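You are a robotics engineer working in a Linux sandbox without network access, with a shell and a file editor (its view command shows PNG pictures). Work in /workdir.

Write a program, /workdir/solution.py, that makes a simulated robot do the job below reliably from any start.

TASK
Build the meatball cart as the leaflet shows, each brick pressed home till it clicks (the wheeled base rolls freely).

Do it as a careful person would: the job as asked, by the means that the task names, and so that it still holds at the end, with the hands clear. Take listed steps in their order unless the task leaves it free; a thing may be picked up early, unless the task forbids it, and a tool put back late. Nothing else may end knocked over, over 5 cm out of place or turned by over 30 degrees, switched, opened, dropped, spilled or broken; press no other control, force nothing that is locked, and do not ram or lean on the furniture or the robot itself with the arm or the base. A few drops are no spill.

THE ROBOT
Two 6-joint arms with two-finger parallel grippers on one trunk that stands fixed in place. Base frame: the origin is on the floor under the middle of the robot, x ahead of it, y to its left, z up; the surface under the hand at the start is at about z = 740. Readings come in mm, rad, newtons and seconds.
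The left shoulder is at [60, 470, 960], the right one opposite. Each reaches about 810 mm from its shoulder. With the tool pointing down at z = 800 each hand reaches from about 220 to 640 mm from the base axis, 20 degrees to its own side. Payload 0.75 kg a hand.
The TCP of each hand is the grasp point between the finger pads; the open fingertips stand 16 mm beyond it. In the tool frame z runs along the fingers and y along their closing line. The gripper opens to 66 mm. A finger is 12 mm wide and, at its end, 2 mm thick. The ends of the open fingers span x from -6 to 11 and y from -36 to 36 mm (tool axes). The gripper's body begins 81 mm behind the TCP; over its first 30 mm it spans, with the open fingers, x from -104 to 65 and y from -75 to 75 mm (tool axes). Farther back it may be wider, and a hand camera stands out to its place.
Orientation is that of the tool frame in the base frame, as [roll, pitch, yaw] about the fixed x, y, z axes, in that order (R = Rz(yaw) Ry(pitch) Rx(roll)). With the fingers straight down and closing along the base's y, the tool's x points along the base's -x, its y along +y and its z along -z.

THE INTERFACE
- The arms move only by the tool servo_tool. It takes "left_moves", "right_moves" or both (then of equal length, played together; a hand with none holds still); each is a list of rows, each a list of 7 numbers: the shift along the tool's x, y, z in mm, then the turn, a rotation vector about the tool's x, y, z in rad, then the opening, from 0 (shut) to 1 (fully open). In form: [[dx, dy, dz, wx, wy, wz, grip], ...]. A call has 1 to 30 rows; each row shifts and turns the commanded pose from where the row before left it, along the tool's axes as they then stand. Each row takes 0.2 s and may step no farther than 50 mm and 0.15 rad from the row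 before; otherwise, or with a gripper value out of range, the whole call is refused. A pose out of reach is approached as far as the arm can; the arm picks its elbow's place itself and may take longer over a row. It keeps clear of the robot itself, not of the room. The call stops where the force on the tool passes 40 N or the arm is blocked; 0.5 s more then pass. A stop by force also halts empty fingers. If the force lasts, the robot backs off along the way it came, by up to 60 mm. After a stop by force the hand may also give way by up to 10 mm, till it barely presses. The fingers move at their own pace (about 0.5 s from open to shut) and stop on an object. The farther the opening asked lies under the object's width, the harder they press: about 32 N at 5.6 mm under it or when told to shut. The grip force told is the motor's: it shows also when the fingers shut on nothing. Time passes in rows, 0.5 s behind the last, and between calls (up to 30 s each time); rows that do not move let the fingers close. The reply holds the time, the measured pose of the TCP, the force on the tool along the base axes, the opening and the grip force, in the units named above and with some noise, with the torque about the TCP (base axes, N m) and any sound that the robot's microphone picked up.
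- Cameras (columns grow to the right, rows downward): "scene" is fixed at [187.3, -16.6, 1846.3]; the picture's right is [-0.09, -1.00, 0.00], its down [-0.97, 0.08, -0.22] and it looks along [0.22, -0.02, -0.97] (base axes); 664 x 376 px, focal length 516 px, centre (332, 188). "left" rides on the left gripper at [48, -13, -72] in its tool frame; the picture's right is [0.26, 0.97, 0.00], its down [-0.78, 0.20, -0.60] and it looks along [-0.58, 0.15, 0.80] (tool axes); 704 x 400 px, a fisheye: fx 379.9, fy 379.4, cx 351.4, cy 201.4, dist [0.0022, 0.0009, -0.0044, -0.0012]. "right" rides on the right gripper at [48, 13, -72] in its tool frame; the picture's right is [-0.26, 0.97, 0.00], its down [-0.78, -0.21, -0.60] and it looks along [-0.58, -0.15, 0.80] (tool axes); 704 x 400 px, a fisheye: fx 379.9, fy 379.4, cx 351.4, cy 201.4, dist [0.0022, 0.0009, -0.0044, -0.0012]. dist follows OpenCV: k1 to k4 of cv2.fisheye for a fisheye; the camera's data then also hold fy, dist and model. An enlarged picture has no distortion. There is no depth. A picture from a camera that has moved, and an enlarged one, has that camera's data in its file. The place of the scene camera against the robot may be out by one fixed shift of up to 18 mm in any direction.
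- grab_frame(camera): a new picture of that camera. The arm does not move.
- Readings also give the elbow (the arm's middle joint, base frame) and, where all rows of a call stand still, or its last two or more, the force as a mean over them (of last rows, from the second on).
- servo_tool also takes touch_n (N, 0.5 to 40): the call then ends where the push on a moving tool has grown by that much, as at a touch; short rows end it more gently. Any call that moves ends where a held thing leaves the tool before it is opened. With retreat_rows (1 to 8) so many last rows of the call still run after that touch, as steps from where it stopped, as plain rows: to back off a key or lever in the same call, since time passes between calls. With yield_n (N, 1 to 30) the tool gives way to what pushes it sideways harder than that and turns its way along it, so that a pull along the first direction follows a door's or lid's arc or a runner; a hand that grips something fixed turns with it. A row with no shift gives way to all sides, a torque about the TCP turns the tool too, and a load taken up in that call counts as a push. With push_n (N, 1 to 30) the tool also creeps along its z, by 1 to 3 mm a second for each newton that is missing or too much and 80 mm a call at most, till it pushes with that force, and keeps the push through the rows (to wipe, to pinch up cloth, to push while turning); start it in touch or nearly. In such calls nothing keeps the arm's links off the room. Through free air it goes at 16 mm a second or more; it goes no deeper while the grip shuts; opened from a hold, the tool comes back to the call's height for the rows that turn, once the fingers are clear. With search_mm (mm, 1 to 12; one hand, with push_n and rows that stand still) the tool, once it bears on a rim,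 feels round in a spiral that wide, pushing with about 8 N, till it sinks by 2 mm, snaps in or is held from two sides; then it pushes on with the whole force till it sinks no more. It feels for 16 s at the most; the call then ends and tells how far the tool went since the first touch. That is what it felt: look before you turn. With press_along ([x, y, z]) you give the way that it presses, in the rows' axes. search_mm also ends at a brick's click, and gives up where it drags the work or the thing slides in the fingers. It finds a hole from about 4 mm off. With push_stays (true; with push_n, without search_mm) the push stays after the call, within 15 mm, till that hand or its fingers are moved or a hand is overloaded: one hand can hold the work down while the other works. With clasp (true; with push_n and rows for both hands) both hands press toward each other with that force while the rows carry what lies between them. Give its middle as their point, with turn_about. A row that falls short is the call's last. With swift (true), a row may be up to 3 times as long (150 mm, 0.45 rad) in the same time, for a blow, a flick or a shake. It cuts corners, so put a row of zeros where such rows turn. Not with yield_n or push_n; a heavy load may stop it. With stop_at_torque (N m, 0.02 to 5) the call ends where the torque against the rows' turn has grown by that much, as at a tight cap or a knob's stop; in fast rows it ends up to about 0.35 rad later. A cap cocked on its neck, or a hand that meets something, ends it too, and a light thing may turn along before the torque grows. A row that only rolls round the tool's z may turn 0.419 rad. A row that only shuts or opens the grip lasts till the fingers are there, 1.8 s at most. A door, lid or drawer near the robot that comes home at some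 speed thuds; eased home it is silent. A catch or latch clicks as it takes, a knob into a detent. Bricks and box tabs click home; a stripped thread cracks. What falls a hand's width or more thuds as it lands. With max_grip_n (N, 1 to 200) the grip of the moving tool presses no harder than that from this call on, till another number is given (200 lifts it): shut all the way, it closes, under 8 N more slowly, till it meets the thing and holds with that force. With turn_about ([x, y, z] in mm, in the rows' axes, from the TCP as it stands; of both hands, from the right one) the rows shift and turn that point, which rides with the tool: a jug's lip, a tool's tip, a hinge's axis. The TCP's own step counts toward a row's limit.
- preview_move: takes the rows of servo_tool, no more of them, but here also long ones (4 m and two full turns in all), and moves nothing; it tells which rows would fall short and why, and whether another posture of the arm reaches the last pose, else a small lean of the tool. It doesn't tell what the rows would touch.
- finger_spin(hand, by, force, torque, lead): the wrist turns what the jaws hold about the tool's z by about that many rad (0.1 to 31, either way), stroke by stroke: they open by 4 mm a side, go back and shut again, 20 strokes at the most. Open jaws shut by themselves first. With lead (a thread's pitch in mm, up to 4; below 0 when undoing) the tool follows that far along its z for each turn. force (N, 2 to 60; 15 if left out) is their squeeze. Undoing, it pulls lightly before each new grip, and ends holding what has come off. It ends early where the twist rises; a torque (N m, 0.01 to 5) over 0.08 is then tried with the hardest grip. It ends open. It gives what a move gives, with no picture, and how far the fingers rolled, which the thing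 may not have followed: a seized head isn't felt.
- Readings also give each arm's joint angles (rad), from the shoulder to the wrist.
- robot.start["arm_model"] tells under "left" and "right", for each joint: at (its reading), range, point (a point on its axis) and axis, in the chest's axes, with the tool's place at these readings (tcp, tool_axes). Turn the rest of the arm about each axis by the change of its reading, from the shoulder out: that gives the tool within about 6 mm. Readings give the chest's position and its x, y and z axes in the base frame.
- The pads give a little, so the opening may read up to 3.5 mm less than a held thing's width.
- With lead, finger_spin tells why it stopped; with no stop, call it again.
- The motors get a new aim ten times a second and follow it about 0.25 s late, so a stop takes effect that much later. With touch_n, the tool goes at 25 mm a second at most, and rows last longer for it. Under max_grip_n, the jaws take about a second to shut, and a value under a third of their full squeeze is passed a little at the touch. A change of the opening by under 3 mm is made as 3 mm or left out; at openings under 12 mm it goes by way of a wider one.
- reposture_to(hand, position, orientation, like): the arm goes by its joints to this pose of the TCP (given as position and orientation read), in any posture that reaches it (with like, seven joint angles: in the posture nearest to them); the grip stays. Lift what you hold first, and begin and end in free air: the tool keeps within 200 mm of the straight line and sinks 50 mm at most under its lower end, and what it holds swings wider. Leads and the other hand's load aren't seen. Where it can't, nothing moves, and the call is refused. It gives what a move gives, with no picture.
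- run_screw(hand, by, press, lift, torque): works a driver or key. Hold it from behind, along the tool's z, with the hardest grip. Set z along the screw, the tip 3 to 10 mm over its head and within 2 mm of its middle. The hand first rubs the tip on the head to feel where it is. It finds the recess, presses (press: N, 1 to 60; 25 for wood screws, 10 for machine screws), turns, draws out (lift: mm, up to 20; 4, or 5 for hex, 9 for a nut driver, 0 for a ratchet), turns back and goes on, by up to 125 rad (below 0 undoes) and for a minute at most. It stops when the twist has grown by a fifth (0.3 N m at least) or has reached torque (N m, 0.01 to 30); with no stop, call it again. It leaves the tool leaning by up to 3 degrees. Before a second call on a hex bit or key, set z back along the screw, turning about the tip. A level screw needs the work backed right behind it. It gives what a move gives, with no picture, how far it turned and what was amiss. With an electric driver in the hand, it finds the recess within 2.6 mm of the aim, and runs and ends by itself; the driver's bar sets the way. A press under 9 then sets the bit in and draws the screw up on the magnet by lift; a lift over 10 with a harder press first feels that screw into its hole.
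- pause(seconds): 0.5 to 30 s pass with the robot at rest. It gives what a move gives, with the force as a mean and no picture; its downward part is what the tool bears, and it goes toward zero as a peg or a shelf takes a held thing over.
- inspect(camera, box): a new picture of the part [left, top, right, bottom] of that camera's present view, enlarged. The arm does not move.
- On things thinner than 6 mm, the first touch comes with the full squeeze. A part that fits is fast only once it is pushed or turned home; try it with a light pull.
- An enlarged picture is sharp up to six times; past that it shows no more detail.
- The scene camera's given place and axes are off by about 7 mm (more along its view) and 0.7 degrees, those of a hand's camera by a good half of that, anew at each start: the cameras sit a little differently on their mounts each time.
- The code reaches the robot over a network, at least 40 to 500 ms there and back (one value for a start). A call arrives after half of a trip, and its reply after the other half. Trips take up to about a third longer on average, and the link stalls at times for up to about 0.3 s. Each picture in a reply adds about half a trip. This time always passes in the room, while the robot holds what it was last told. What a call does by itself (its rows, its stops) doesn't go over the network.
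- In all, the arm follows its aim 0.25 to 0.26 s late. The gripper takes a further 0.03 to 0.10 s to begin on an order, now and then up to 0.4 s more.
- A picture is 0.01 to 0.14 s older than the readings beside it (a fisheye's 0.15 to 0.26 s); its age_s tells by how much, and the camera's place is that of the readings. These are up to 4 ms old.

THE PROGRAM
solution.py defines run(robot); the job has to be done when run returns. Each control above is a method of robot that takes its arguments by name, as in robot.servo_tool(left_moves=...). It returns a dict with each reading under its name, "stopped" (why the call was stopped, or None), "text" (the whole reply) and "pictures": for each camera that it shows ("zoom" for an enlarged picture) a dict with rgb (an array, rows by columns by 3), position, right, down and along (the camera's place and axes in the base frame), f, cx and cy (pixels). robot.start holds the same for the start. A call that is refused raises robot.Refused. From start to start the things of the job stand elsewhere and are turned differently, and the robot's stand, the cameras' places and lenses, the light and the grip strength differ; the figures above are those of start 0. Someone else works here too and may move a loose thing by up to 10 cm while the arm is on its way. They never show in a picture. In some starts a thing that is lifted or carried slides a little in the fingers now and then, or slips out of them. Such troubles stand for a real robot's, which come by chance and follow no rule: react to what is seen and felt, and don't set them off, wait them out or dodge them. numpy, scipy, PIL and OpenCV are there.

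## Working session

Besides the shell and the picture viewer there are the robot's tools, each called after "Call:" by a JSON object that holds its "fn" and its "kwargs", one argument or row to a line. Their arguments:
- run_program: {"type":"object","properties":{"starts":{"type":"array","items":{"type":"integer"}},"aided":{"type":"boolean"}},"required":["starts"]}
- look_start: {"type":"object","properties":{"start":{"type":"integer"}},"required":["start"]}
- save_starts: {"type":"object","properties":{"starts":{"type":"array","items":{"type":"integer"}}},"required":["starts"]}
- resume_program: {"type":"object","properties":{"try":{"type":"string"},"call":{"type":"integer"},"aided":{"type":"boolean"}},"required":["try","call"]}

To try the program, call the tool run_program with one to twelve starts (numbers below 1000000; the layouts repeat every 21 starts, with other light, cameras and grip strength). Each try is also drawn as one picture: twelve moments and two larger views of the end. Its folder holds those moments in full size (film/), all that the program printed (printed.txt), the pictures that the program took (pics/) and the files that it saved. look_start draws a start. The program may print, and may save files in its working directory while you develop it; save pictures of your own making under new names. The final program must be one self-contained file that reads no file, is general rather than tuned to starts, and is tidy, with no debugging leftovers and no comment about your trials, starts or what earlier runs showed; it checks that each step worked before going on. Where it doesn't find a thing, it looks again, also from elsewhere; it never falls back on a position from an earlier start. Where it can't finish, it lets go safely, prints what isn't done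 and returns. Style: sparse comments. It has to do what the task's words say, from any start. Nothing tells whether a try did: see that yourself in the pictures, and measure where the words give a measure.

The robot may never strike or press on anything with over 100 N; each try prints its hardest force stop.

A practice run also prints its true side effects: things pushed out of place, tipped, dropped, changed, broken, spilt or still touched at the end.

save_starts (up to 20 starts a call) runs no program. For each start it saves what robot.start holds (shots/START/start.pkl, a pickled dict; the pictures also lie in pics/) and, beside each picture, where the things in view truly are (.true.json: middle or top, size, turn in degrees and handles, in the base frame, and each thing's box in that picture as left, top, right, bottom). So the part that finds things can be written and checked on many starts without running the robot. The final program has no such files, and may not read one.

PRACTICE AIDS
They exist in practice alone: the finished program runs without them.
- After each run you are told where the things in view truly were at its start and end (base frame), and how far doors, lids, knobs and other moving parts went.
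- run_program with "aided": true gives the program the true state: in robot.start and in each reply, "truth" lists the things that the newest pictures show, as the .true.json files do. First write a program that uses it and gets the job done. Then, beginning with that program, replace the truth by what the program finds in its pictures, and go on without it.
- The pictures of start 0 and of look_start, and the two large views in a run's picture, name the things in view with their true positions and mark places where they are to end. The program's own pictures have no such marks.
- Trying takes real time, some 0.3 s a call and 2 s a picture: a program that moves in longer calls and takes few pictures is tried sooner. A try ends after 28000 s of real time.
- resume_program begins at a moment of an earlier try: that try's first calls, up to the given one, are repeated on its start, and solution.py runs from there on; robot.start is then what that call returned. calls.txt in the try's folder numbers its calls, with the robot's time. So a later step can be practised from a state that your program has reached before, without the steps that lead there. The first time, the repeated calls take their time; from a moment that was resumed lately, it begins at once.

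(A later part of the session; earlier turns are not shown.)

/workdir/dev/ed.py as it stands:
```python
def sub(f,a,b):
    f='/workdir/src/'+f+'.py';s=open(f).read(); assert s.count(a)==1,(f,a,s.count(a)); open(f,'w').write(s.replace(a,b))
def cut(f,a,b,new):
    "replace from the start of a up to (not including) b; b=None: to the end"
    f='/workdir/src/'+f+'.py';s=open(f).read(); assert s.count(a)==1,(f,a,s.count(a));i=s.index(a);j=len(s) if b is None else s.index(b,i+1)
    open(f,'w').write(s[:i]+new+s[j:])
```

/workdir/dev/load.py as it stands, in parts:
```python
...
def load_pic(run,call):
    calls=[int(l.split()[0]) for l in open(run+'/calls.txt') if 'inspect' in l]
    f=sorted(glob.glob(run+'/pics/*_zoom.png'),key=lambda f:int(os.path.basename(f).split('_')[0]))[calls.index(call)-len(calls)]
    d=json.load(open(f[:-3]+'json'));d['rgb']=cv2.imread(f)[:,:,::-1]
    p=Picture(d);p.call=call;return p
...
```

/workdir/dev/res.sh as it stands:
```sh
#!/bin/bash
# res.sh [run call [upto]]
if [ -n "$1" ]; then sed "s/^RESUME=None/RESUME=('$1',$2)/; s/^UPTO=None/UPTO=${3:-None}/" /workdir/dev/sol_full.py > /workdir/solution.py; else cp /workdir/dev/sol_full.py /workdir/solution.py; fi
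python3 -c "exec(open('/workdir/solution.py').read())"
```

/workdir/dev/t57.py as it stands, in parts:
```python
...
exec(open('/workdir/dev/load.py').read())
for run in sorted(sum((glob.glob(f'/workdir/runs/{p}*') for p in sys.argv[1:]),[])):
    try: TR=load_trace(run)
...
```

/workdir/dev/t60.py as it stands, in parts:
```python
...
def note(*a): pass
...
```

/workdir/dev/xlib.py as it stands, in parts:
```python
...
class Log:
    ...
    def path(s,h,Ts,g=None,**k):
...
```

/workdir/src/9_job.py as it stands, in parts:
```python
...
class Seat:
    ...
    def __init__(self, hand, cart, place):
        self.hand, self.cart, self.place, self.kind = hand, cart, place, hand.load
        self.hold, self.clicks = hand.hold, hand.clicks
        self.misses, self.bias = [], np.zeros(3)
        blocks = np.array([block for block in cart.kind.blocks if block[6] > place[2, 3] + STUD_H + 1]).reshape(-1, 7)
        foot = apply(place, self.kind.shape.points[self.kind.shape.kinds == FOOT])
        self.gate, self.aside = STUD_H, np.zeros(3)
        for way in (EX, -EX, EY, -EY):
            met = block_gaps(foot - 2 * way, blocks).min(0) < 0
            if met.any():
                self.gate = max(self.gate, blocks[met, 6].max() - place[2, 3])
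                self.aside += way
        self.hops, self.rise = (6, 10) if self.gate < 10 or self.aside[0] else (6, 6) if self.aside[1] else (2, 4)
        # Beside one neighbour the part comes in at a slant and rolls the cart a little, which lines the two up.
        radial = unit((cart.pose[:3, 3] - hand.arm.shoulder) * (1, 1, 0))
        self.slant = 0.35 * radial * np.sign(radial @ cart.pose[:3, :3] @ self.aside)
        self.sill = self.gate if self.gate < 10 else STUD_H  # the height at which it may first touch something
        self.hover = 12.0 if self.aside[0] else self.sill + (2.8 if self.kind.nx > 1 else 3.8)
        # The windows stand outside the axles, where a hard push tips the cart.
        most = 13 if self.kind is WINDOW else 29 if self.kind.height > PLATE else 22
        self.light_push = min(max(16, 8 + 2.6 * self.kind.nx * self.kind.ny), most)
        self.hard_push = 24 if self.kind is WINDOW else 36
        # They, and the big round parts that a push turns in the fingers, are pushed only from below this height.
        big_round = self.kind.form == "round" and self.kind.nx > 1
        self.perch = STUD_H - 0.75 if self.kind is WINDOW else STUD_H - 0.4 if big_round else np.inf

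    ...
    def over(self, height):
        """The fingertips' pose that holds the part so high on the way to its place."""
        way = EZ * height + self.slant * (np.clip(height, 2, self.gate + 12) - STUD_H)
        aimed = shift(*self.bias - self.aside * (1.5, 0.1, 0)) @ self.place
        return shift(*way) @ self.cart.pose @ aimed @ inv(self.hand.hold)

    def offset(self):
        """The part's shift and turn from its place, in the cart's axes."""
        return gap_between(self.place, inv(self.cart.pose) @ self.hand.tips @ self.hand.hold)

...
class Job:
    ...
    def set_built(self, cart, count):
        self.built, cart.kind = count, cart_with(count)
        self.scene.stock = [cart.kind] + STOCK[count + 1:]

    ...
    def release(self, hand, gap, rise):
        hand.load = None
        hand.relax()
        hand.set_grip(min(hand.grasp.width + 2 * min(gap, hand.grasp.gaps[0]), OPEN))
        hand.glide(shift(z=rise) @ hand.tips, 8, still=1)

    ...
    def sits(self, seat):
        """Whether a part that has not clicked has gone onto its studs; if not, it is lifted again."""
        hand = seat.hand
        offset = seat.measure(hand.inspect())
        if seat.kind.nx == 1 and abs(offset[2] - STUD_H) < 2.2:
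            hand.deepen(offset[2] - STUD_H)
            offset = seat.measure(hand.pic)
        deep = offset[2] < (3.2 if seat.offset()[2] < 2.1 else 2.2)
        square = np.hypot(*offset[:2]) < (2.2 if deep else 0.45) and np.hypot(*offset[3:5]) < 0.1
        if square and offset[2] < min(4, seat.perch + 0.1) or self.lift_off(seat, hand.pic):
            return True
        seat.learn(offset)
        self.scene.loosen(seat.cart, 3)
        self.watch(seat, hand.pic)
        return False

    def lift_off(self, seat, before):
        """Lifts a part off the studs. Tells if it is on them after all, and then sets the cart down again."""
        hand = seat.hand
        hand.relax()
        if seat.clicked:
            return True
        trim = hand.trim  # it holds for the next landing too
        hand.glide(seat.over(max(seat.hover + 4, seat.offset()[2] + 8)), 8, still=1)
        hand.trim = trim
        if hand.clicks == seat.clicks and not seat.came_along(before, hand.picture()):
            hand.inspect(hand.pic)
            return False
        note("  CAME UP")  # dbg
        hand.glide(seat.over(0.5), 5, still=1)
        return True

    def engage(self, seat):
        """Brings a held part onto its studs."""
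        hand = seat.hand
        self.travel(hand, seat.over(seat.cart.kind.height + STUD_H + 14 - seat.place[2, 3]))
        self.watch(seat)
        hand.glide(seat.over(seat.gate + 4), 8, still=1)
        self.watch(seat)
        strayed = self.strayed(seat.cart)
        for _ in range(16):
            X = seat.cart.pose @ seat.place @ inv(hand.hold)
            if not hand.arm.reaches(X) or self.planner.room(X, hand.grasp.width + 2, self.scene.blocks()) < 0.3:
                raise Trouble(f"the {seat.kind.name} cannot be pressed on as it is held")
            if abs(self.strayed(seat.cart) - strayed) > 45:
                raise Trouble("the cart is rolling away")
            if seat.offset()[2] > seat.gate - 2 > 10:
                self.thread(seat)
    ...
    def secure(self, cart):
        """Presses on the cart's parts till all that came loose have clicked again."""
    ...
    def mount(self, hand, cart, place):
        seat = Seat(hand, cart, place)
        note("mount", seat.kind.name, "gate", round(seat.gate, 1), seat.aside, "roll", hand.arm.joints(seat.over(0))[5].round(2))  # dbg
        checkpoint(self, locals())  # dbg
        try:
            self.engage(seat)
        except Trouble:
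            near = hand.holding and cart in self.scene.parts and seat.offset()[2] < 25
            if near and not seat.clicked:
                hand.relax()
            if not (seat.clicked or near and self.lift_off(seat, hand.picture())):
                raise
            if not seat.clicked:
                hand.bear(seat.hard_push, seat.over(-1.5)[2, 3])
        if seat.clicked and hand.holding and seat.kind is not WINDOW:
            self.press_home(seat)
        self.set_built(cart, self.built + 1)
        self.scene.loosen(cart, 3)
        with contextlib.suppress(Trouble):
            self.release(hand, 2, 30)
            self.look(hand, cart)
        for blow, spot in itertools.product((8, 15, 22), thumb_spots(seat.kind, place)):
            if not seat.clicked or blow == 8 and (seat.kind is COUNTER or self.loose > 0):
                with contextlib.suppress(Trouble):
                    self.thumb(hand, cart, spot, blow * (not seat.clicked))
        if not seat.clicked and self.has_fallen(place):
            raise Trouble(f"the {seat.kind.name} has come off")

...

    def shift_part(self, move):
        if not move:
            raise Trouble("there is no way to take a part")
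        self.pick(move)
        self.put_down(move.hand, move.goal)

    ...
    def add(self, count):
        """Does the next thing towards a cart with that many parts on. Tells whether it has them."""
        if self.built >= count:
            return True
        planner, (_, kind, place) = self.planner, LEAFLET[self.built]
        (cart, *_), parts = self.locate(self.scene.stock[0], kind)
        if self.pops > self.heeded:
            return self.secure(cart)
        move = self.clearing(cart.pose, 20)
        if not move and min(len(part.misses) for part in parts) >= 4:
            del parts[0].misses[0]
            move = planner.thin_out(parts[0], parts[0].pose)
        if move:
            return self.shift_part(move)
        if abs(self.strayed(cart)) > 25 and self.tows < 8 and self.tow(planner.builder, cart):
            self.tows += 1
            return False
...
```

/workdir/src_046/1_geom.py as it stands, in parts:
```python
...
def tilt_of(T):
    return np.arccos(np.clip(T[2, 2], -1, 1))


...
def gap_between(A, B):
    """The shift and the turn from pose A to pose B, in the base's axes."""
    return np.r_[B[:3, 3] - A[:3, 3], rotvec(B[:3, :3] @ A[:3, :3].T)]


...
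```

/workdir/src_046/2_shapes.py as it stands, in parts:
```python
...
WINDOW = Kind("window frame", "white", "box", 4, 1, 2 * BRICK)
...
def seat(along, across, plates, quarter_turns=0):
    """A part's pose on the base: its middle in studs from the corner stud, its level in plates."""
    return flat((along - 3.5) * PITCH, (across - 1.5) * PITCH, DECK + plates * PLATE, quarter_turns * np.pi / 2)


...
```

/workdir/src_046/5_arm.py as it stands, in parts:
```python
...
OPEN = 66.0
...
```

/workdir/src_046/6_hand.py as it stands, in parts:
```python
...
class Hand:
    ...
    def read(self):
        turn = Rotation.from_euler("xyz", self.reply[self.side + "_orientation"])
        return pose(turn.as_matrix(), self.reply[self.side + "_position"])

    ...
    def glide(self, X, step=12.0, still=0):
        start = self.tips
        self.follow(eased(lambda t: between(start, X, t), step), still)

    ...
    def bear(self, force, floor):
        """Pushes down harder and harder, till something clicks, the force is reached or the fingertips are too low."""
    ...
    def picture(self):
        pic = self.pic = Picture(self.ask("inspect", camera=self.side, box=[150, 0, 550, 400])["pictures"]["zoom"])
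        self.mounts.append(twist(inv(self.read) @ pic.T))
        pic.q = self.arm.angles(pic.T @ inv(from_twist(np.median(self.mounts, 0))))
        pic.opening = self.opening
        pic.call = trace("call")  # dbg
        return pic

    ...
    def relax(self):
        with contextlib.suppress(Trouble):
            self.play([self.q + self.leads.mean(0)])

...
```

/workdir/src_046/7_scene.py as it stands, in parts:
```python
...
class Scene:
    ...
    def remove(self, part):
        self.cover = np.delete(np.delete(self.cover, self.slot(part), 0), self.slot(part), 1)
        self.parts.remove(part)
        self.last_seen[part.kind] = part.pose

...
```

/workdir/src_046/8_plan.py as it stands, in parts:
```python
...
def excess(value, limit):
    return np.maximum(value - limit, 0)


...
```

```bash
cd /workdir && cmp solution.py dev/sol_047.py && echo same; cat dev/raw.py; ls runs/048_start72/film; ls runs/048_start72/pics | tail -5; ls runs/048_start72/pics | wc -l; sed -n '560,700p' runs/048_start72/calls.txt | cut -c1-110 | awk '{printf "%s | ", $0} END {print ""}' | cut -c1-5000
```

```text
same
# raw.py run from to [every]: hand pictures of a run without a trace
import sys
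exec(open('/workdir/dev/load.py').read())
run=sorted(glob.glob(f'/workdir/runs/{sys.argv[1]}*'))[0];a,b=int(sys.argv[2]),int(sys.argv[3]);ev=int(sys.argv[4]) if len(sys.argv)>4 else 1
L=[l.split() for l in open(run+'/calls.txt') if 'inspect' in l];ims=[]
for l in [l for l in L if a<=int(l[0])<=b][::ev]:
    im=cv2.resize(load_pic(run,int(l[0])).rgb,None,fx=.42,fy=.42,interpolation=cv2.INTER_AREA);im=(255*(im/255.)**.7).astype(np.uint8)
    cv2.putText(im,l[0]+' '+l[1],(5,18),0,.6,(0,255,255),2);ims.append(im)
sheet(ims,'/tmp/s.png',5);print(len(ims))
00_0s.png
01_39s.png
02_119s.png
03_172s.png
04_245s.png
05_345s.png
06_529s.png
07_730s.png
08_902s.png
09_1055s.png
10_1337s.png
11_1516s.png
798_zoom.png
800_zoom.json
800_zoom.png
802_zoom.json
802_zoom.png
404
560 1050.3 s inspect | 561 1052.7 s servo_tool | 562 1055.1 s servo_tool | 563 1057.5 s servo_tool | 564 1058.8 s servo_tool | 565 1060.6 s servo_tool | 566 1060.9 s inspect | 567 1067.7 s servo_tool | 568 1068.0 s inspect | 569 1070.7 s servo_tool | 570 1071.0 s inspect | 571 1074.1 s servo_tool | 572 1076.7 s servo_tool | 573 1079.3 s servo_tool | 574 1081.9 s servo_tool | 575 1084.5 s servo_tool | 576 1086.1 s servo_tool | 577 1086.4 s inspect | 578 1089.5 s servo_tool | 579 1092.1 s servo_tool | 580 1093.9 s servo_tool | 581 1095.1 s servo_tool | 582 1095.4 s inspect | 583 1096.8 s servo_tool | 584 1098.6 s servo_tool | 585 1098.9 s inspect | 586 1102.0 s servo_tool | 587 1103.8 s servo_tool | 588 1105.0 s servo_tool | 589 1106.2 s servo_tool | 590 1107.4 s servo_tool | 591 1108.4 s servo_tool | 592 1109.4 s servo_tool | 593 1110.6 s servo_tool | 594 1112.8 s servo_tool | 595 1113.1 s inspect | 596 1118.1 s servo_tool | 597 1118.3 s inspect | 598 1121.4 s servo_tool | 599 1123.8 s servo_tool | 600 1125.0 s servo_tool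 | 601 1126.8 s servo_tool | 602 1127.1 s inspect | 603 1132.4 s servo_tool | 604 1134.2 s servo_tool | 605 1135.2 s reposture_to | 606 1137.4 s servo_tool | 607 1137.7 s inspect | 608 1139.9 s servo_tool | 609 1141.0 s servo_tool | 610 1142.2 s servo_tool | 611 1145.0 s servo_tool | 612 1145.3 s inspect | 613 1150.8 s servo_tool | 614 1157.7 s servo_tool | 615 1160.3 s servo_tool | 616 1160.6 s inspect | 617 1163.9 s servo_tool | 618 1166.3 s servo_tool | 619 1168.0 s servo_tool | 620 1169.8 s servo_tool | 621 1170.1 s inspect | 622 1176.9 s servo_tool | 623 1177.2 s inspect | 624 1179.2 s servo_tool | 625 1179.5 s inspect | 626 1182.4 s servo_tool | 627 1184.8 s servo_tool | 628 1187.2 s servo_tool | 629 1189.6 s servo_tool | 630 1191.0 s servo_tool | 631 1192.2 s servo_tool | 632 1193.4 s servo_tool | 633 1194.6 s servo_tool | 634 1194.9 s inspect | 635 1196.5 s servo_tool | 636 1197.7 s servo_tool | 637 1198.9 s servo_tool | 638 1200.1 s servo_tool | 639 1201.3 s servo_tool | 640 1201.6 s inspect | 641 1202.9 s servo_tool | 642 1206.0 s servo_tool | 643 1206.3 s inspect | 644 1229.7 s servo_tool | 645 1230.0 s inspect | 646 1232.5 s servo_tool | 647 1234.9 s servo_tool | 648 1236.6 s servo_tool | 649 1238.4 s servo_tool | 650 1238.7 s inspect | 651 1244.9 s servo_tool | 652 1246.1 s servo_tool | 653 1247.9 s servo_tool | 654 1248.9 s reposture_to | 655 1251.3 s servo_tool | 656 1251.6 s inspect | 657 1277.8 s servo_tool | 658 1278.1 s inspect | 659 1308.4 s servo_tool | 660 1308.7 s inspect | 661 1336.7 s servo_tool | 662 1337.0 s inspect | 663 1350.3 s servo_tool | 664 1350.6 s inspect | 665 1361.5 s servo_tool | 666 1361.8 s inspect | 667 1367.9 s servo_tool | 668 1372.5 s servo_tool | 669 1372.8 s inspect | 670 1379.7 s servo_tool | 671 1380.0 s inspect | 672 1385.6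 s servo_tool | 673 1385.9 s inspect | 674 1390.6 s servo_tool | 675 1390.9 s inspect | 676 1393.5 s servo_tool | 677 1393.8 s inspect | 678 1396.5 s servo_tool | 679 1396.7 s inspect | 680 1399.3 s servo_tool | 681 1399.6 s inspect | 682 1402.7 s servo_tool | 683 1403.0 s inspect | 684 1405.4 s servo_tool | 685 1405.7 s inspect | 686 1408.5 s servo_tool | 687 1408.8 s inspect | 688 1412.8 s servo_tool | 689 1415.2 s servo_tool | 690 1415.5 s inspect | 691 1420.0 s servo_tool | 692 1424.2 s servo_tool | 693 1424.5 s inspect | 694 1429.1 s servo_tool | 695 1432.7 s servo_tool | 696 1433.0 s inspect | 697 1437.0 s servo_tool | 698 1437.2 s inspect | 699 1439.9 s servo_tool | 700 1440.2 s inspect | 
```

View /workdir/runs/048_start72/film.png

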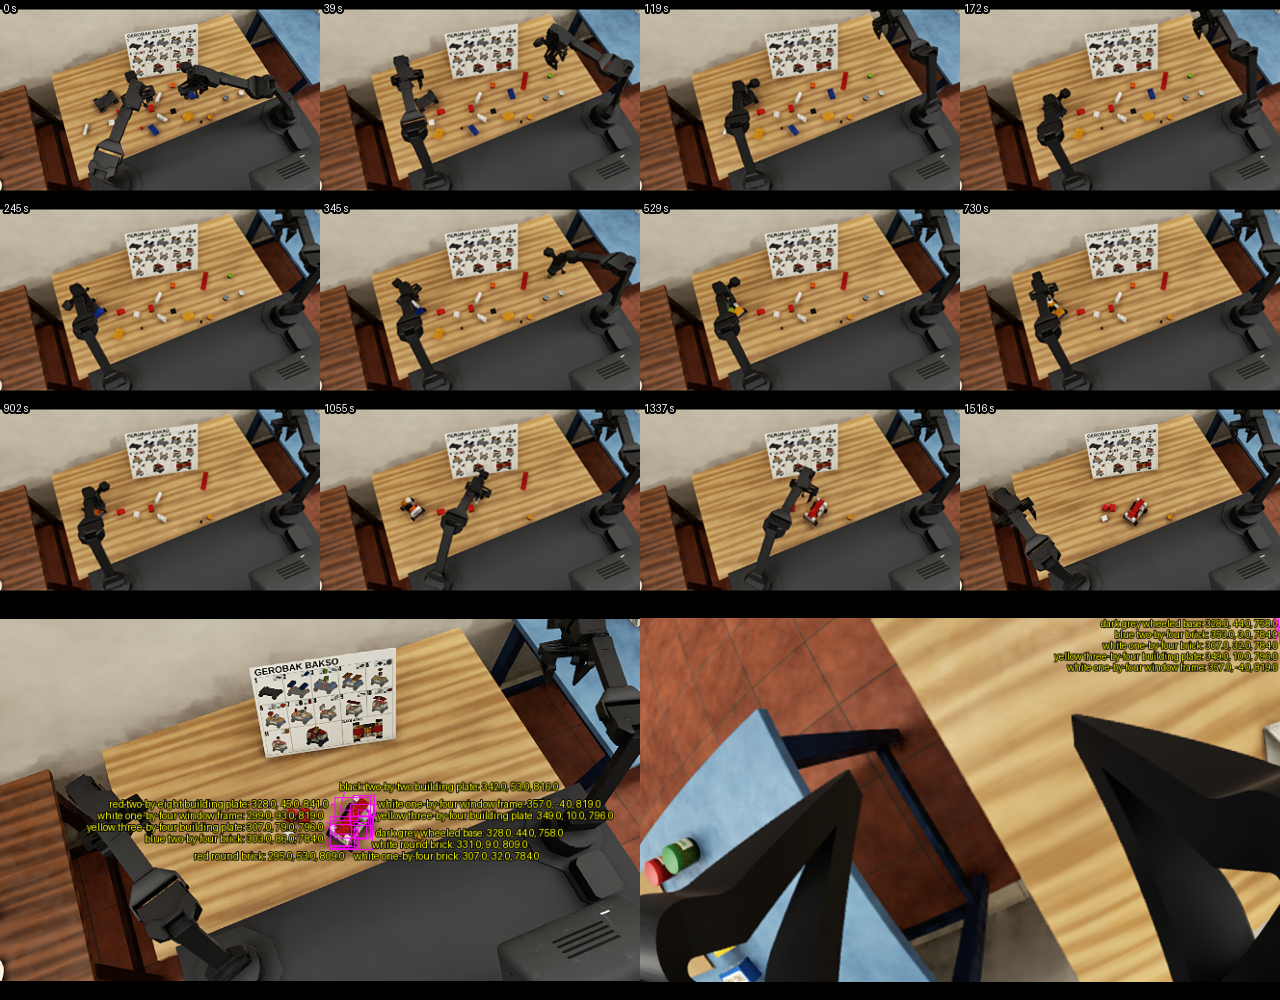

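```bash
cd /workdir && python3 dev/raw.py 048_start72 615 672; sed -n '622,657p' runs/048_start72/calls.txt | head -3; cat runs/048_start72/printed.txt
```

```text
17
622 1176.9 s servo_tool
623 1177.2 s inspect
624 1179.2 s servo_tool
Stopping: the cart is nowhere to be seen.
Not done: the red 2x8 plate of step 9.
Not done: the white 2x2 brick of step 10.
Not done: the red sloped brick of step 10.
Not done: the red sloped brick of step 10.
Not done: the yellow round brick of step 11.
```

View /tmp/s.png

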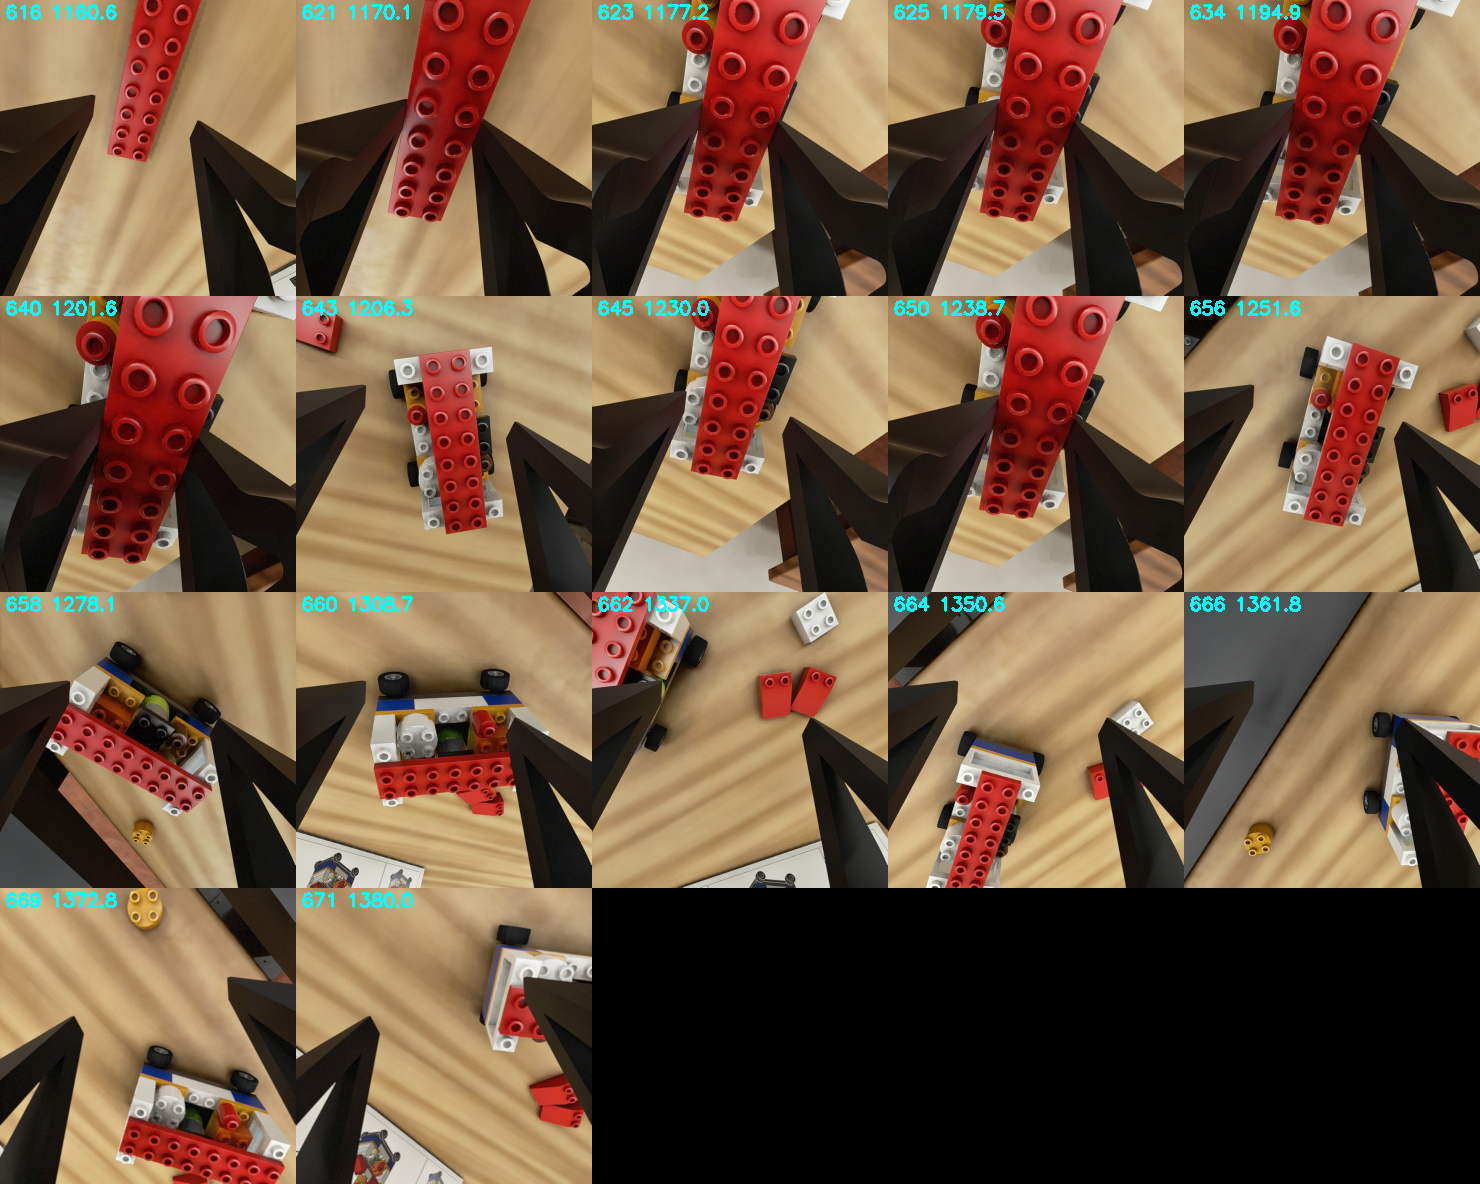

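```bash
cd /workdir && cat > dev/ends.py <<'E'
# ends.py prefix... : the last hand picture and the last scene picture of each run
import sys,glob,os,cv2,numpy as np
ims=[]
for p in sys.argv[1:]:
  for d in sorted(glob.glob(f'/workdir/runs/{p}*'),key=lambda d:int(d.split('start')[-1])):
    f=sorted(glob.glob(d+'/pics/*_zoom.png'),key=lambda f:int(os.path.basename(f).split('_')[0]))[-1]
    im=cv2.resize(cv2.imread(f),(300,300),interpolation=cv2.INTER_AREA);im=(255*(im/255.)**.75).astype(np.uint8)
    s=cv2.imread(sorted(glob.glob(d+'/film/*.png'))[-1]);s=cv2.resize(s,(300,int(300*s.shape[0]/s.shape[1])),interpolation=cv2.INTER_AREA)
    cv2.putText(im,d.split('_')[-1],(5,18),0,.6,(0,255,255),2);ims.append(np.vstack([im,s]))
while len(ims)%5: ims.append(ims[0]*0)
cv2.imwrite('/tmp/e.png',np.vstack([np.hstack(ims[i:i+5]) for i in range(0,len(ims),5)]))
E
python3 dev/ends.py 047 048
```

```text
(no output)
```

View /tmp/e.png

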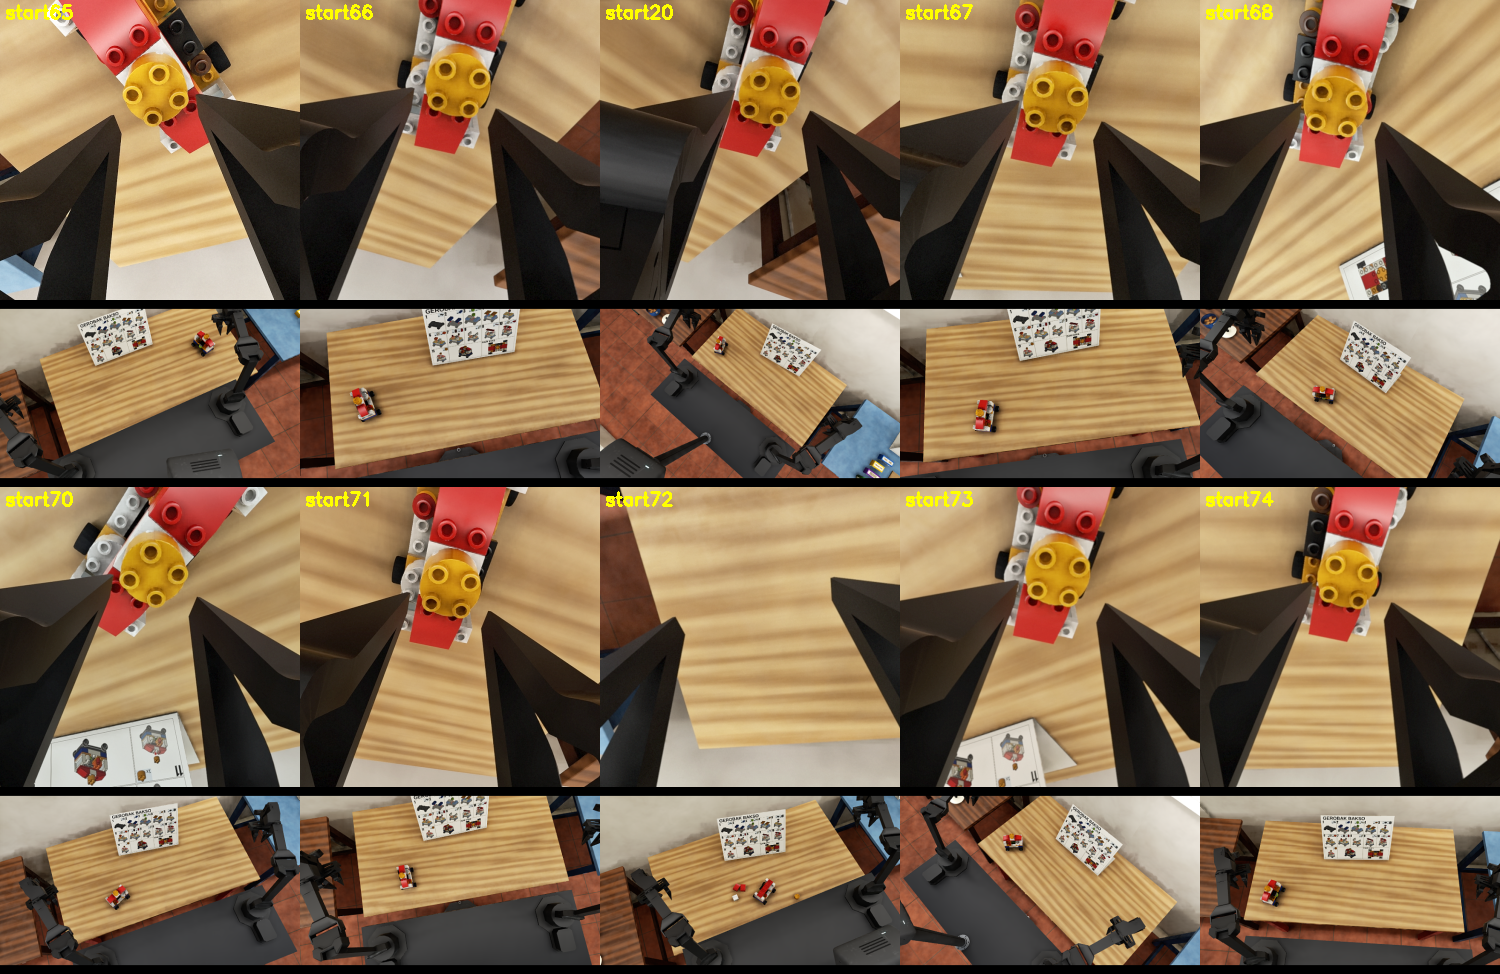

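```bash
cd /workdir && cat src/7_scene.py
```

```text
# ---------------------------------------------------------------- what is where

CELL, CORNER, CELLS = 5.0, np.array([0.0, -1000.0]), (240, 400)
LEAFLET_WIDTH, LEAFLET_HEIGHT, LEAFLET_LEAN = 420.0, 275.0, 0.38


def cells_of(points):
    index = ((np.asarray(points)[..., :2] - CORNER) // CELL).astype(int).clip(0, np.array(CELLS) - 1)
    return index[..., 0], index[..., 1]


def nearest_turn(W, like, period):
    """W, turned by its part's symmetry so that it is most like another pose."""
    turn = yaw_of(inv(W) @ like)
    return W @ flat(0, 0, 0, turn - wrap(turn, period))


def level(W):
    return flat(W[0, 3], W[1, 3], TABLE, yaw_of(W))


def settled(kind, W, eye=None):
    """A pose put right by what is known of the table; its error lies along the way from the eye."""
    gap = apply(W, kind.corners)[:, 2].min() - TABLE
    if gap < 5:
        ray = EZ if eye is None else W[:3, 3] - eye
        W = shift(*-gap * ray / ray[2]) @ W
    return level(W) if gap < 5 and tilt_of(W) < 0.12 else W


class Part:
    def __init__(self, kind, W):
        self.kind, self.pose, self.votes = kind, W, {}
        self.misses = []  # the hand's poses at which taking it failed
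        self.unseen = False

    @property
    def astray(self):
        """Whether it lies otherwise than upright on the table."""
        return self.pose[2, 3] > TABLE + 0.01 or self.pose[2, 2] < 0.9999

    @property
    def blocks(self):
        if not self.astray:
            return placed_blocks(self.kind.blocks, self.pose)
        points = apply(self.pose, self.kind.corners)
        middle, size, degrees = cv2.minAreaRect(points[:, :2].astype(np.float32))
        return np.array([(*middle, np.radians(degrees), size[0] / 2, size[1] / 2, 0, points[:, 2].max())])


class Scene:
    """The table, the leaflet and the loose parts. One Kalman filter holds the parts' poses and both arms' errors."""

    def __init__(self, hands):
        self.hands, self.parts = hands, []
        self.stock = list(STOCK)  # what ought to stand on the table
        self.last_seen, self.heading = {}, 0.0
        self.cover = spread(*ERRORS, *ERRORS)
        self.postures = [np.zeros(6) for _ in hands]
        self.inset = None  # how far each cell lies inside the table's edge
        self.leaflet, self.leaflet_half = None, 0.0

    def slot(self, owner):
        if isinstance(owner, Hand):
            return self.hands.index(owner) * len(ERRORS) + np.arange(len(ERRORS))
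        return 2 * len(ERRORS) + 3 * self.parts.index(owner) + np.arange(3)

    def add(self, kind, W):
        self.parts.append(Part(kind, level(W)))
        self.cover = block_diag(self.cover, spread(40, 40, 0.5))
        return self.parts[-1]

    def remove(self, part):
        self.cover = np.delete(np.delete(self.cover, self.slot(part), 0), self.slot(part), 1)
        self.parts.remove(part)
        self.last_seen[part.kind] = part.pose

    def loosen(self, part, mm):
        if part in self.parts:
            self.cover[self.slot(part), self.slot(part)] += np.square([mm, mm, mm / 40])

    def near(self, W, reach, without=None):
        return [part for part in self.parts if part is not without and apart(part.pose, W) < reach]

    def of_kind(self, kind):
        return [part for part in self.parts if part.kind is kind]

    def missing(self):
        return [kind for kind in dict.fromkeys(self.stock) if len(self.of_kind(kind)) < self.stock.count(kind)]

    def sensitivity(self, hand, q, point, part=None):
        H = np.zeros((6, len(self.cover)))
        H[:, self.slot(hand)] = hand.arm.levers(q, point)
        if part:
            H[[0, 1, 5], self.slot(part)] = -1
        return H

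    def doubt(self, hand, q, part):
        """How far off a part may appear, in mm."""
        H = self.sensitivity(hand, q, part.pose[:3, 3], part)[:2]
        return np.sqrt(np.trace(H @ self.cover @ H.T))

    def absorb(self, hand, pic, part, fit):
        """Corrects the filter by one sighting."""
        camera = hand.arm.tips(pic.q) @ inv(hand.fingers)
        seen = camera @ fit.T
        miss = gap_between(nearest_turn(seen, part.pose, part.kind.period), part.pose)
        miss[5] *= part.kind.nx > 1
        ray = np.r_[seen[:3, 3] - camera[:3, 3], 0, 0, 0]
        by_size = 0.3 * np.linalg.norm(ray) / (pic.f * np.hypot(*part.kind.half))
        noise = (3 * both_axes(seen[:3, :3]) @ fit.cover @ both_axes(seen[:3, :3]).T
                 + np.outer(ray, ray) * by_size ** 2 + spread(0.15, 0.15, 0.2, 0.004, 0.004, 0.002))
        H = self.sensitivity(hand, pic.q, seen[:3, 3], part)

        def surprise():
            return miss @ np.linalg.solve(H @ self.cover @ H.T + noise, miss)

        if surprise() > 25:
            self.loosen(part, 1 + np.hypot(*miss[:2]) + 40 * abs(miss[5]))
        trace("absorb", pic.call, hand.side, part.kind.name, fit.support, fit.quality, miss, surprise(), np.linalg.norm(ray))  # dbg
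        gain = np.linalg.solve(H @ self.cover @ H.T + noise * max(1, surprise() / 6), H @ self.cover).T
        change = gain @ miss
        self.cover -= gain @ H @ self.cover
        self.cover = (self.cover + self.cover.T) / 2
        for each in self.hands:
            each.arm.correct(each.arm.errors + change[self.slot(each)])
        for each in self.parts:
            x, y, turn = change[self.slot(each)]
            each.pose = pose(rot(EZ * turn) @ each.pose[:3, :3], each.pose[:3, 3] + (x, y, 0))
        if part.kind.form == "base":
            self.heading = yaw_of(part.pose)

    def view(self, hand, pic):
        """The picture from where the filter puts its camera, with what lies off the table masked."""
        n, wobble = self.hands.index(hand), self.slot(hand)[18:]
        keep = np.exp(-np.linalg.norm(pic.q - self.postures[n]) / 0.5)
        self.postures[n] = pic.q
        self.cover[wobble] *= keep
        self.cover[:, wobble] *= keep
        self.cover[wobble, wobble] += (1 - keep ** 2) * ERRORS[18:] ** 2
        hand.arm.correct(np.r_[hand.arm.errors[:18], hand.arm.errors[18:] * keep])
        camera = hand.arm.tips(pic.q) @ inv(hand.fingers)
        H = self.sensitivity(hand, pic.q, camera[:3, 3])[2:5]
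        sigma = np.sqrt(np.diag(H @ self.cover @ H.T)) / (camera[2, 3] - TABLE, 1, 1)
        view = View(pic, camera, min(0.045, 0.005 + 1.5 * sigma.max()), hand.blockers(pic), self.heading)
        if self.inset is not None:
            ground = view.ground()
            view.mask_out((self.inset[cells_of(ground)] <= 0) | (self.leaflet_gaps(ground) < -3))
        return view

    def list_parts(self, hand, pic):
        """Adds to the candidates what one picture of the survey shows."""
        view = self.view(hand, pic)
        for fit in sorted(view.detect(KINDS), key=lambda fit: (STOCK.count(fit.kind), -fit.count)):
            if view.slack > 0.025 and (fit.kind.ny == 1 or fit.quality < 0.7):
                continue
            W = hand.arm.tips(pic.q) @ inv(hand.fingers) @ fit.T
            gaps = [apart(W, part.pose) / (12 + min(40, 3 * self.doubt(hand, pic.q, part)) * (part.kind is fit.kind))
                    for part in self.parts]
            part = self.parts[np.argmin(gaps)] if min(gaps, default=1) < 1 else self.add(fit.kind, W)
            for kind, vote in fit.votes.items():
                part.votes[kind] = part.votes.get(kind, 0) + vote
            if part.kind is not fit.kind and max(part.votes, key=part.votes.get) is fit.kind:
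                part.kind, part.pose = fit.kind, level(W)
                self.loosen(part, 10)
            if part.kind is fit.kind:
                self.absorb(hand, pic, part, fit)
        return view

    def take_stock(self):
        """Keeps the candidates that best make up the leaflet's parts."""
        votes = np.array([[part.votes.get(kind, 0) for kind in STOCK] for part in self.parts]).reshape(-1, len(STOCK))
        chosen = {self.parts[a]: STOCK[b] for a, b in zip(*linear_sum_assignment(-votes)) if votes[a, b] > 0.35}
        for part in list(self.parts):
            note("  ", part.kind.name, part.pose[:2, 3].round(), round(np.degrees(yaw_of(part.pose))), {k.name[:9]: round(float(v), 1) for k, v in part.votes.items()}, "" if chosen.get(part) is part.kind else "-> " + (chosen[part].name if part in chosen else "dropped")) if chosen.get(part) is not part.kind else 0  # dbg
            if part not in chosen:
                self.remove(part)
            elif part.kind is not chosen[part]:
                part.kind = chosen[part]
                self.loosen(part, 6)

    def chart(self, views):
        """Finds the table's top and the foot of the leaflet."""
        wood, rim = np.zeros(CELLS, bool), np.zeros(CELLS, bool)
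        for view in views:
            ground = view.ground()
            near = np.linalg.norm(ground - view.camera[:3, 3], axis=-1) < 800
            wood[cells_of(ground[swell(view.wood, -2) & near])] = True
            for blob in blobs(swell(swell(view.colour["white"], 2), -2)):
                if blob.sum() > 1800:
                    rim[cells_of(ground[blob & near & swell(view.wood, 5)])] = True
        top = max(blobs(swell(swell(wood, -2), 2)), key=np.sum)
        hull = cv2.convexHull(np.argwhere(top)[:, ::-1].astype(np.int32))
        top = cv2.fillConvexPoly(np.zeros(CELLS, np.uint8), hull, 1)
        self.inset = cv2.distanceTransform(swell(top, 1).astype(np.uint8), cv2.DIST_L2, 5) * CELL
        points = (np.argwhere(rim) + 0.5) * CELL + CORNER
        points = points[points[:, 0] > 420]
        while len(points) > 20:
            lines = [(np.sum(np.abs(depths - d) < 4), yaw, d) for yaw in np.arange(-0.4, 0.41, 0.01)
                     for depths in [points @ (np.cos(yaw), np.sin(yaw))]
                     for d in [np.argmax(np.bincount((depths / 4).astype(int).clip(0))) * 4 + 2]]
            count, yaw, d = max(lines)
            if count < 20:
                break
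            local = apply(inv(flat(0, 0, 0, yaw) @ shift(d)), np.c_[points, np.zeros(len(points))])
            low, high = np.percentile(local[np.abs(local[:, 0]) < 4, 1], (1, 99))
            self.leaflet = flat(0, 0, 0, yaw) @ shift(d - 3, (low + high) / 2, TABLE)
            self.leaflet_half = LEAFLET_WIDTH / 2 + abs(LEAFLET_WIDTH - high + low) / 2 + 5
            points = points[local[:, 0] < -25]

    def learn(self, shots):
        """Calibrates the arms on the survey's pictures, then reads the pictures again."""
        for hand, pic in shots:
            self.list_parts(hand, pic)
        self.chart(self.view(hand, pic) for hand, pic in shots)
        for part in list(self.parts):
            self.remove(part)
        self.cover *= 2
        for hand, pic in shots:
            self.list_parts(hand, pic)
        self.take_stock()
        self.last_seen.clear()

    def track(self, view, part, doubt, closely):
        """Fits a known part near where it ought to be."""
        kind, span = part.kind, 1.5 * np.clip(round(1 + 1.3 * doubt), 2, 5)
        others = [other for other in self.near(part.pose, 120, part) if part.astray or other.astray]
        if part.astray:
            return view.fit_freely(kind, part.pose, others)
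        turns = kind.turns if kind.form == "round" else np.array([-1.5, 0, 1.5]) / np.hypot(*kind.half)
        fit = view.fit(kind, part.pose, span, turns, view.taken, 2, others)
        if closely and kind.form == "base":
            rolled = [view.fit(kind, part.pose @ shift(x), 7.5, turns, view.taken, 1, others) for x in (-PITCH, PITCH)]
            return max(fit, *rolled,
                       key=lambda each: view.agreement(kind, each.T) + 3000 * each.support + 300 * (each is fit))
        return fit

    def study(self, hand, pic, focus=None, sought=None, around=None):
        """Brings the parts in a picture up to date, and may seek a fallen one around a point. Returns their fits."""
        view, fits = self.view(hand, pic), {}
        self.loosen(focus, 1.0)
        for part in sorted(self.parts, key=lambda part: (not part.astray, part is not focus)):
            shown = view.cover(part.kind, part.pose) & ~view.covered & ~view.taken
            if shown.sum() < 60:
                continue
            fit = self.track(view, part, self.doubt(hand, pic.q, part), part is focus)
            trace("track", pic.call, part.kind, fit.T, fit.support, fit.quality, fit.count, fit.share, part is focus, view.blockers)  # dbg
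            note("  weak", round(fit.support, 2), round(fit.match, 2), round(fit.count)) if part is focus and (fit.support * fit.match < 0.5 or fit.count < 35) else 0  # dbg
            if fit.quality > 0.5 or (fit.support * fit.match > 0.42 and fit.count > 25 and part is focus):
                fits[part] = fit
                view.taken |= swell(fit.mask, 2)
            elif share(view.wood, shown) > 0.7 and shown.sum() > 0.4 * fit.mask.sum() and fit.share > 0.3:
                note("gone:", part.kind.name, part.pose[:2, 3].round(), pic.call)  # dbg
                self.remove(part)
            else:
                view.taken |= shown & (fit.share < 0.4)
        for fit in view.detect(list(dict.fromkeys(self.stock))):
            others = sorted((part for part in self.of_kind(fit.kind) if part not in fits and not part.astray),
                            key=lambda part: apart(part.pose, fit.pose))
            there = [part for part in self.parts if apart(part.pose, fit.pose) < 12]
            if others and others[0] in there:
                part = others[0]
            elif fit.quality < 0.68 or any(part in fits or part.kind in fit.votes for part in there):
                continue
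            elif fit.kind in self.missing():
                part = self.add(fit.kind, fit.pose)
            elif others and apart(others[0].pose, fit.pose) < 130:
                part = others[0]
            else:
                continue
            note("MOVED", part.kind.name, round(apart(part.pose, fit.pose))) if apart(part.pose, fit.pose) > 15 else 0  # dbg
            note("found:", part.kind.name, part.pose[:2, 3].round(), "->", fit.pose[:2, 3].round(), round(fit.quality, 2), pic.call)  # dbg
            trace("track", pic.call, part.kind, fit.T, fit.support, fit.quality, fit.count, fit.share, part is focus, view.blockers)  # dbg
            self.loosen(part, apart(part.pose, fit.pose) + 5)
            part.pose = nearest_turn(level(fit.pose), part.pose, part.kind.period)
            fits[part] = fit
        if sought in self.missing() and sought in self.last_seen and self.of_kind(self.stock[0]):
            stray = max(blobs(swell(view.colour[sought.colour] & ~view.taken, -2)), key=np.sum, default=view.wood)
            middle = view.on_plane(np.argwhere(stray).mean(0)[::-1], TABLE + 20) if around is None else around
            fit = view.seek(sought, middle, self.near(shift(*middle), 260), fits)
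            note("FALLEN", *((round(fit.quality, 2), round(fit.count), fit.pose[:3, 3].round(), round(tilt_of(fit.pose), 2)) if fit else ()))  # dbg
            trace("track", pic.call, sought, fit.T, fit.support, fit.quality, fit.count, 1, True, view.blockers) if fit else 0  # dbg
            if fit:
                part = self.add(sought, fit.pose)
                part.pose, fits[part] = fit.pose, fit
        if focus:
            focus.unseen = True
        for part, fit in sorted(fits.items(), key=lambda item: item[0].astray):
            part.unseen = False
            camera = hand.arm.tips(pic.q) @ inv(hand.fingers)
            if part.astray:
                part.pose = settled(part.kind, camera @ fit.T, camera[:3, 3])
            else:
                self.absorb(hand, pic, part, fit)
        return fits

    def leaflet_gaps(self, points):
        if self.leaflet is None:
            return np.full(np.shape(points)[:-1], 1000.0)
        x, y, z = np.moveaxis(apply(inv(self.leaflet), points), -1, 0)
        face = z * np.sin(LEAFLET_LEAN) - x * np.cos(LEAFLET_LEAN)
        return np.maximum.reduce([face, np.abs(y) - self.leaflet_half, z - LEAFLET_HEIGHT])

    def blocks(self, *without):
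        """All that stands on the table; a cart that is lost from sight may have rolled anywhere near."""
        lost = [(*W[:2, 3], 0, 200, 200, 200, TABLE + kind.height + STUD_H)
                for kind, W in self.last_seen.items() if kind.name == "cart" and kind in self.missing()]
        return np.vstack([np.zeros((0, 7)), *lost, *(part.blocks for part in self.parts if part not in without)])

    def clearance(self, points, blocks):
        """The least distance of some points from the blocks and the leaflet, up to 25 mm."""
        gap = min(25.0, self.leaflet_gaps(points).min() - 3)
        points = points[points[:, 2] < blocks[:, 6].max(initial=0) + 25]
        if len(points):
            size = np.hypot(blocks[:, 3:4], blocks[:, 4:5]) + 25
            low, high = points[:, :2].min(0), points[:, :2].max(0)
            near = ((blocks[:, :2] + size > low) & (blocks[:, :2] - size < high)).all(1)
            gap = block_gaps(points, blocks[near & (blocks[:, 6] + 25 > points[:, 2].min())]).min(initial=gap)
        return gap

    def hides(self, part, eye, W=None):
        """Whether other parts stand between an eye and a part."""
        middle = apply(part.pose if W is None else W, EZ * part.kind.height * 0.7)
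        return self.clearance(np.linspace(middle, eye, 20), self.blocks(part)) < 1

    def route(self, hand, goal, margin):
        """Waypoints, in the arm's polar terms, of the lowest clear way to a pose."""
        arm, outline, blocks = hand.arm, hand.outline(), self.blocks()
        a, b = arm.polar(hand.tips), arm.polar(goal)

        def clear(v, w):
            count = 2 + int(np.abs((v - w) * (max(v[1], w[1]), 1, 1, 130, 130, 130)).max() / 12)
            for X in map(arm.from_polar, np.linspace(v, w, count)):
                points = apply(X, outline)
                if (min(self.clearance(points, blocks), points[:, 2].min() - TABLE) < margin
                        or not 150 < arm.extent(X) < STRETCH or arm.joints(X)[4] > WRIST_BEND + 0.06
                        or arm.meets_stand(X)):
                    return False
            return True

        for radius, height in itertools.product((1000, 450, 330), np.arange(min(a[2], b[2]), 1080, 10)):
            ends = [np.r_[v[:2], max(v[2], height), v[3:]] for v in (a, b)]
            way = [arm.at_ease(v) for v in (ends[0], *(np.r_[v[0], min(v[1], radius), v[2:]] for v in ends), ends[1])]
            if all(clear(v, w) for v, w in zip(way, way[1:])):
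                return [a, *way, b]
        raise Trouble("no clear way for the " + hand.side + " hand")
```

```bash
cd /workdir && cp -r src src_047 && python3 - <<'E'
exec(open('/workdir/dev/ed.py').read())
sub('9_job','''        self.misses, self.bias = [], np.zeros(3)
''','''        self.misses, self.bias = [], np.zeros(3)
        self.entered = False  # whether the part was on its studs at the last look
''')
sub('9_job','''        if square and offset[2] < min(4, seat.perch + 0.1) or self.lift_off(seat, hand.pic):
            return True
''','''        seat.entered = square and offset[2] < min(4, seat.perch + 0.1)
        if seat.entered or self.lift_off(seat, hand.pic):
            return True
''')
sub('9_job','''        hand.glide(seat.over(0.5), 5, still=1)
        return True
''','''        hand.glide(seat.over(0.5), 5, still=1)
        seat.entered = True
        return True

    def sticks(self, seat):
        """Whether a part whose landing was broken off is on its studs; if it is only held there, it is lifted."""
        hand = seat.hand
        if seat.clicked or seat.entered:
            return True
        if not (hand.holding and seat.cart in self.scene.parts and seat.offset()[2] < 25):
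            return False
        hand.relax()
        if not (seat.clicked or self.lift_off(seat, hand.picture())):
            return False
        if not seat.clicked:
            hand.bear(seat.hard_push, seat.over(-1.5)[2, 3])
        return True
''')
cut('9_job','''            near = hand.holding and cart in self.scene.parts''','''        if seat.clicked and hand.holding and seat.kind is not WINDOW:''','''            if not self.sticks(seat):
                raise
            note("  STICKS", seat.clicked, seat.entered, hand.opening, seat.offset()[:3])  # dbg
''')
sub('9_job','''            self.release(hand, 2, 30)
''','''            self.release(hand, 2, 30 + excess(-2, seat.offset()[2]))
''')
sub('9_job','''min(hand.grasp.width + 2 * min(gap, hand.grasp.gaps[0]), OPEN)''','''min(max(hand.grasp.width, hand.opening) + 2 * min(gap, hand.grasp.gaps[0]), OPEN)''')
sub('9_job','''        if self.pops > self.heeded:
            return self.secure(cart)
''','''        if self.pops > self.heeded or self.adopt(cart, parts, place):
            return self.secure(cart)
''')
sub('9_job','''    def shift_part(self, move):''','''    def adopt(self, cart, parts, place):
        """Counts a part as built on that has left the fingers, but sits on its studs. Tells if there is one."""
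        for part in parts:
            note("  adopt?", gap_between(cart.pose @ place, part.pose) * DEG) if part.astray else 0  # dbg
            if np.abs((cart.pose @ place - part.pose)[:3, 3]).max() < 3 and tilt_of(part.pose) < 0.1:
                self.scene.remove(part)
                self.set_built(cart, self.built + 1)
                return True

    def shift_part(self, move):''')
E
sed -n '/def mount/,/def adopt/p' src/9_job.py; python3 dev/build.py; bash dev/res.sh
```

```text
    def mount(self, hand, cart, place):
        seat = Seat(hand, cart, place)
        note("mount", seat.kind.name, "gate", round(seat.gate, 1), seat.aside, "roll", hand.arm.joints(seat.over(0))[5].round(2))  # dbg
        checkpoint(self, locals())  # dbg
        try:
            self.engage(seat)
        except Trouble:
            if not self.sticks(seat):
                raise
            note("  STICKS", seat.clicked, seat.entered, hand.opening, seat.offset()[:3])  # dbg
        if seat.clicked and hand.holding and seat.kind is not WINDOW:
            self.press_home(seat)
        self.set_built(cart, self.built + 1)
        self.scene.loosen(cart, 3)
        with contextlib.suppress(Trouble):
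            self.release(hand, 2, 30 + excess(-2, seat.offset()[2]))
            self.look(hand, cart)
        for blow, spot in itertools.product((8, 15, 22), thumb_spots(seat.kind, place)):
            if not seat.clicked or blow == 8 and (seat.kind is COUNTER or self.loose > 0):
                with contextlib.suppress(Trouble):
                    self.thumb(hand, cart, spot, blow * (not seat.clicked))
        if not seat.clicked and self.has_fallen(place):
            raise Trouble(f"the {seat.kind.name} has come off")

    def has_fallen(self, place):
        """Whether the cart looks as it did before the last part went on; that part is then missing again."""
        (cart, *_), = self.locate(self.scene.stock[0])
        hand = self.glance((cart.pose @ place)[:3, 3], 0.0, focus=cart)
        if not hand or cart.unseen:
            return False
        view = self.scene.view(hand, hand.pic)
        without, whole = (view.agreement(cart_with(self.built + n), inv(view.camera) @ cart.pose) for n in (-1, 0))
        note("  there?", whole - without)  # dbg
        if without > whole + 30:
            self.scene.last_seen[STOCK[self.built]] = cart.pose @ place
            self.set_built(cart, self.built - 1)
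            return True

    def adopt(self, cart, parts, place):
undefined: set()
unused: [] []
2449 lines, longest 120
```

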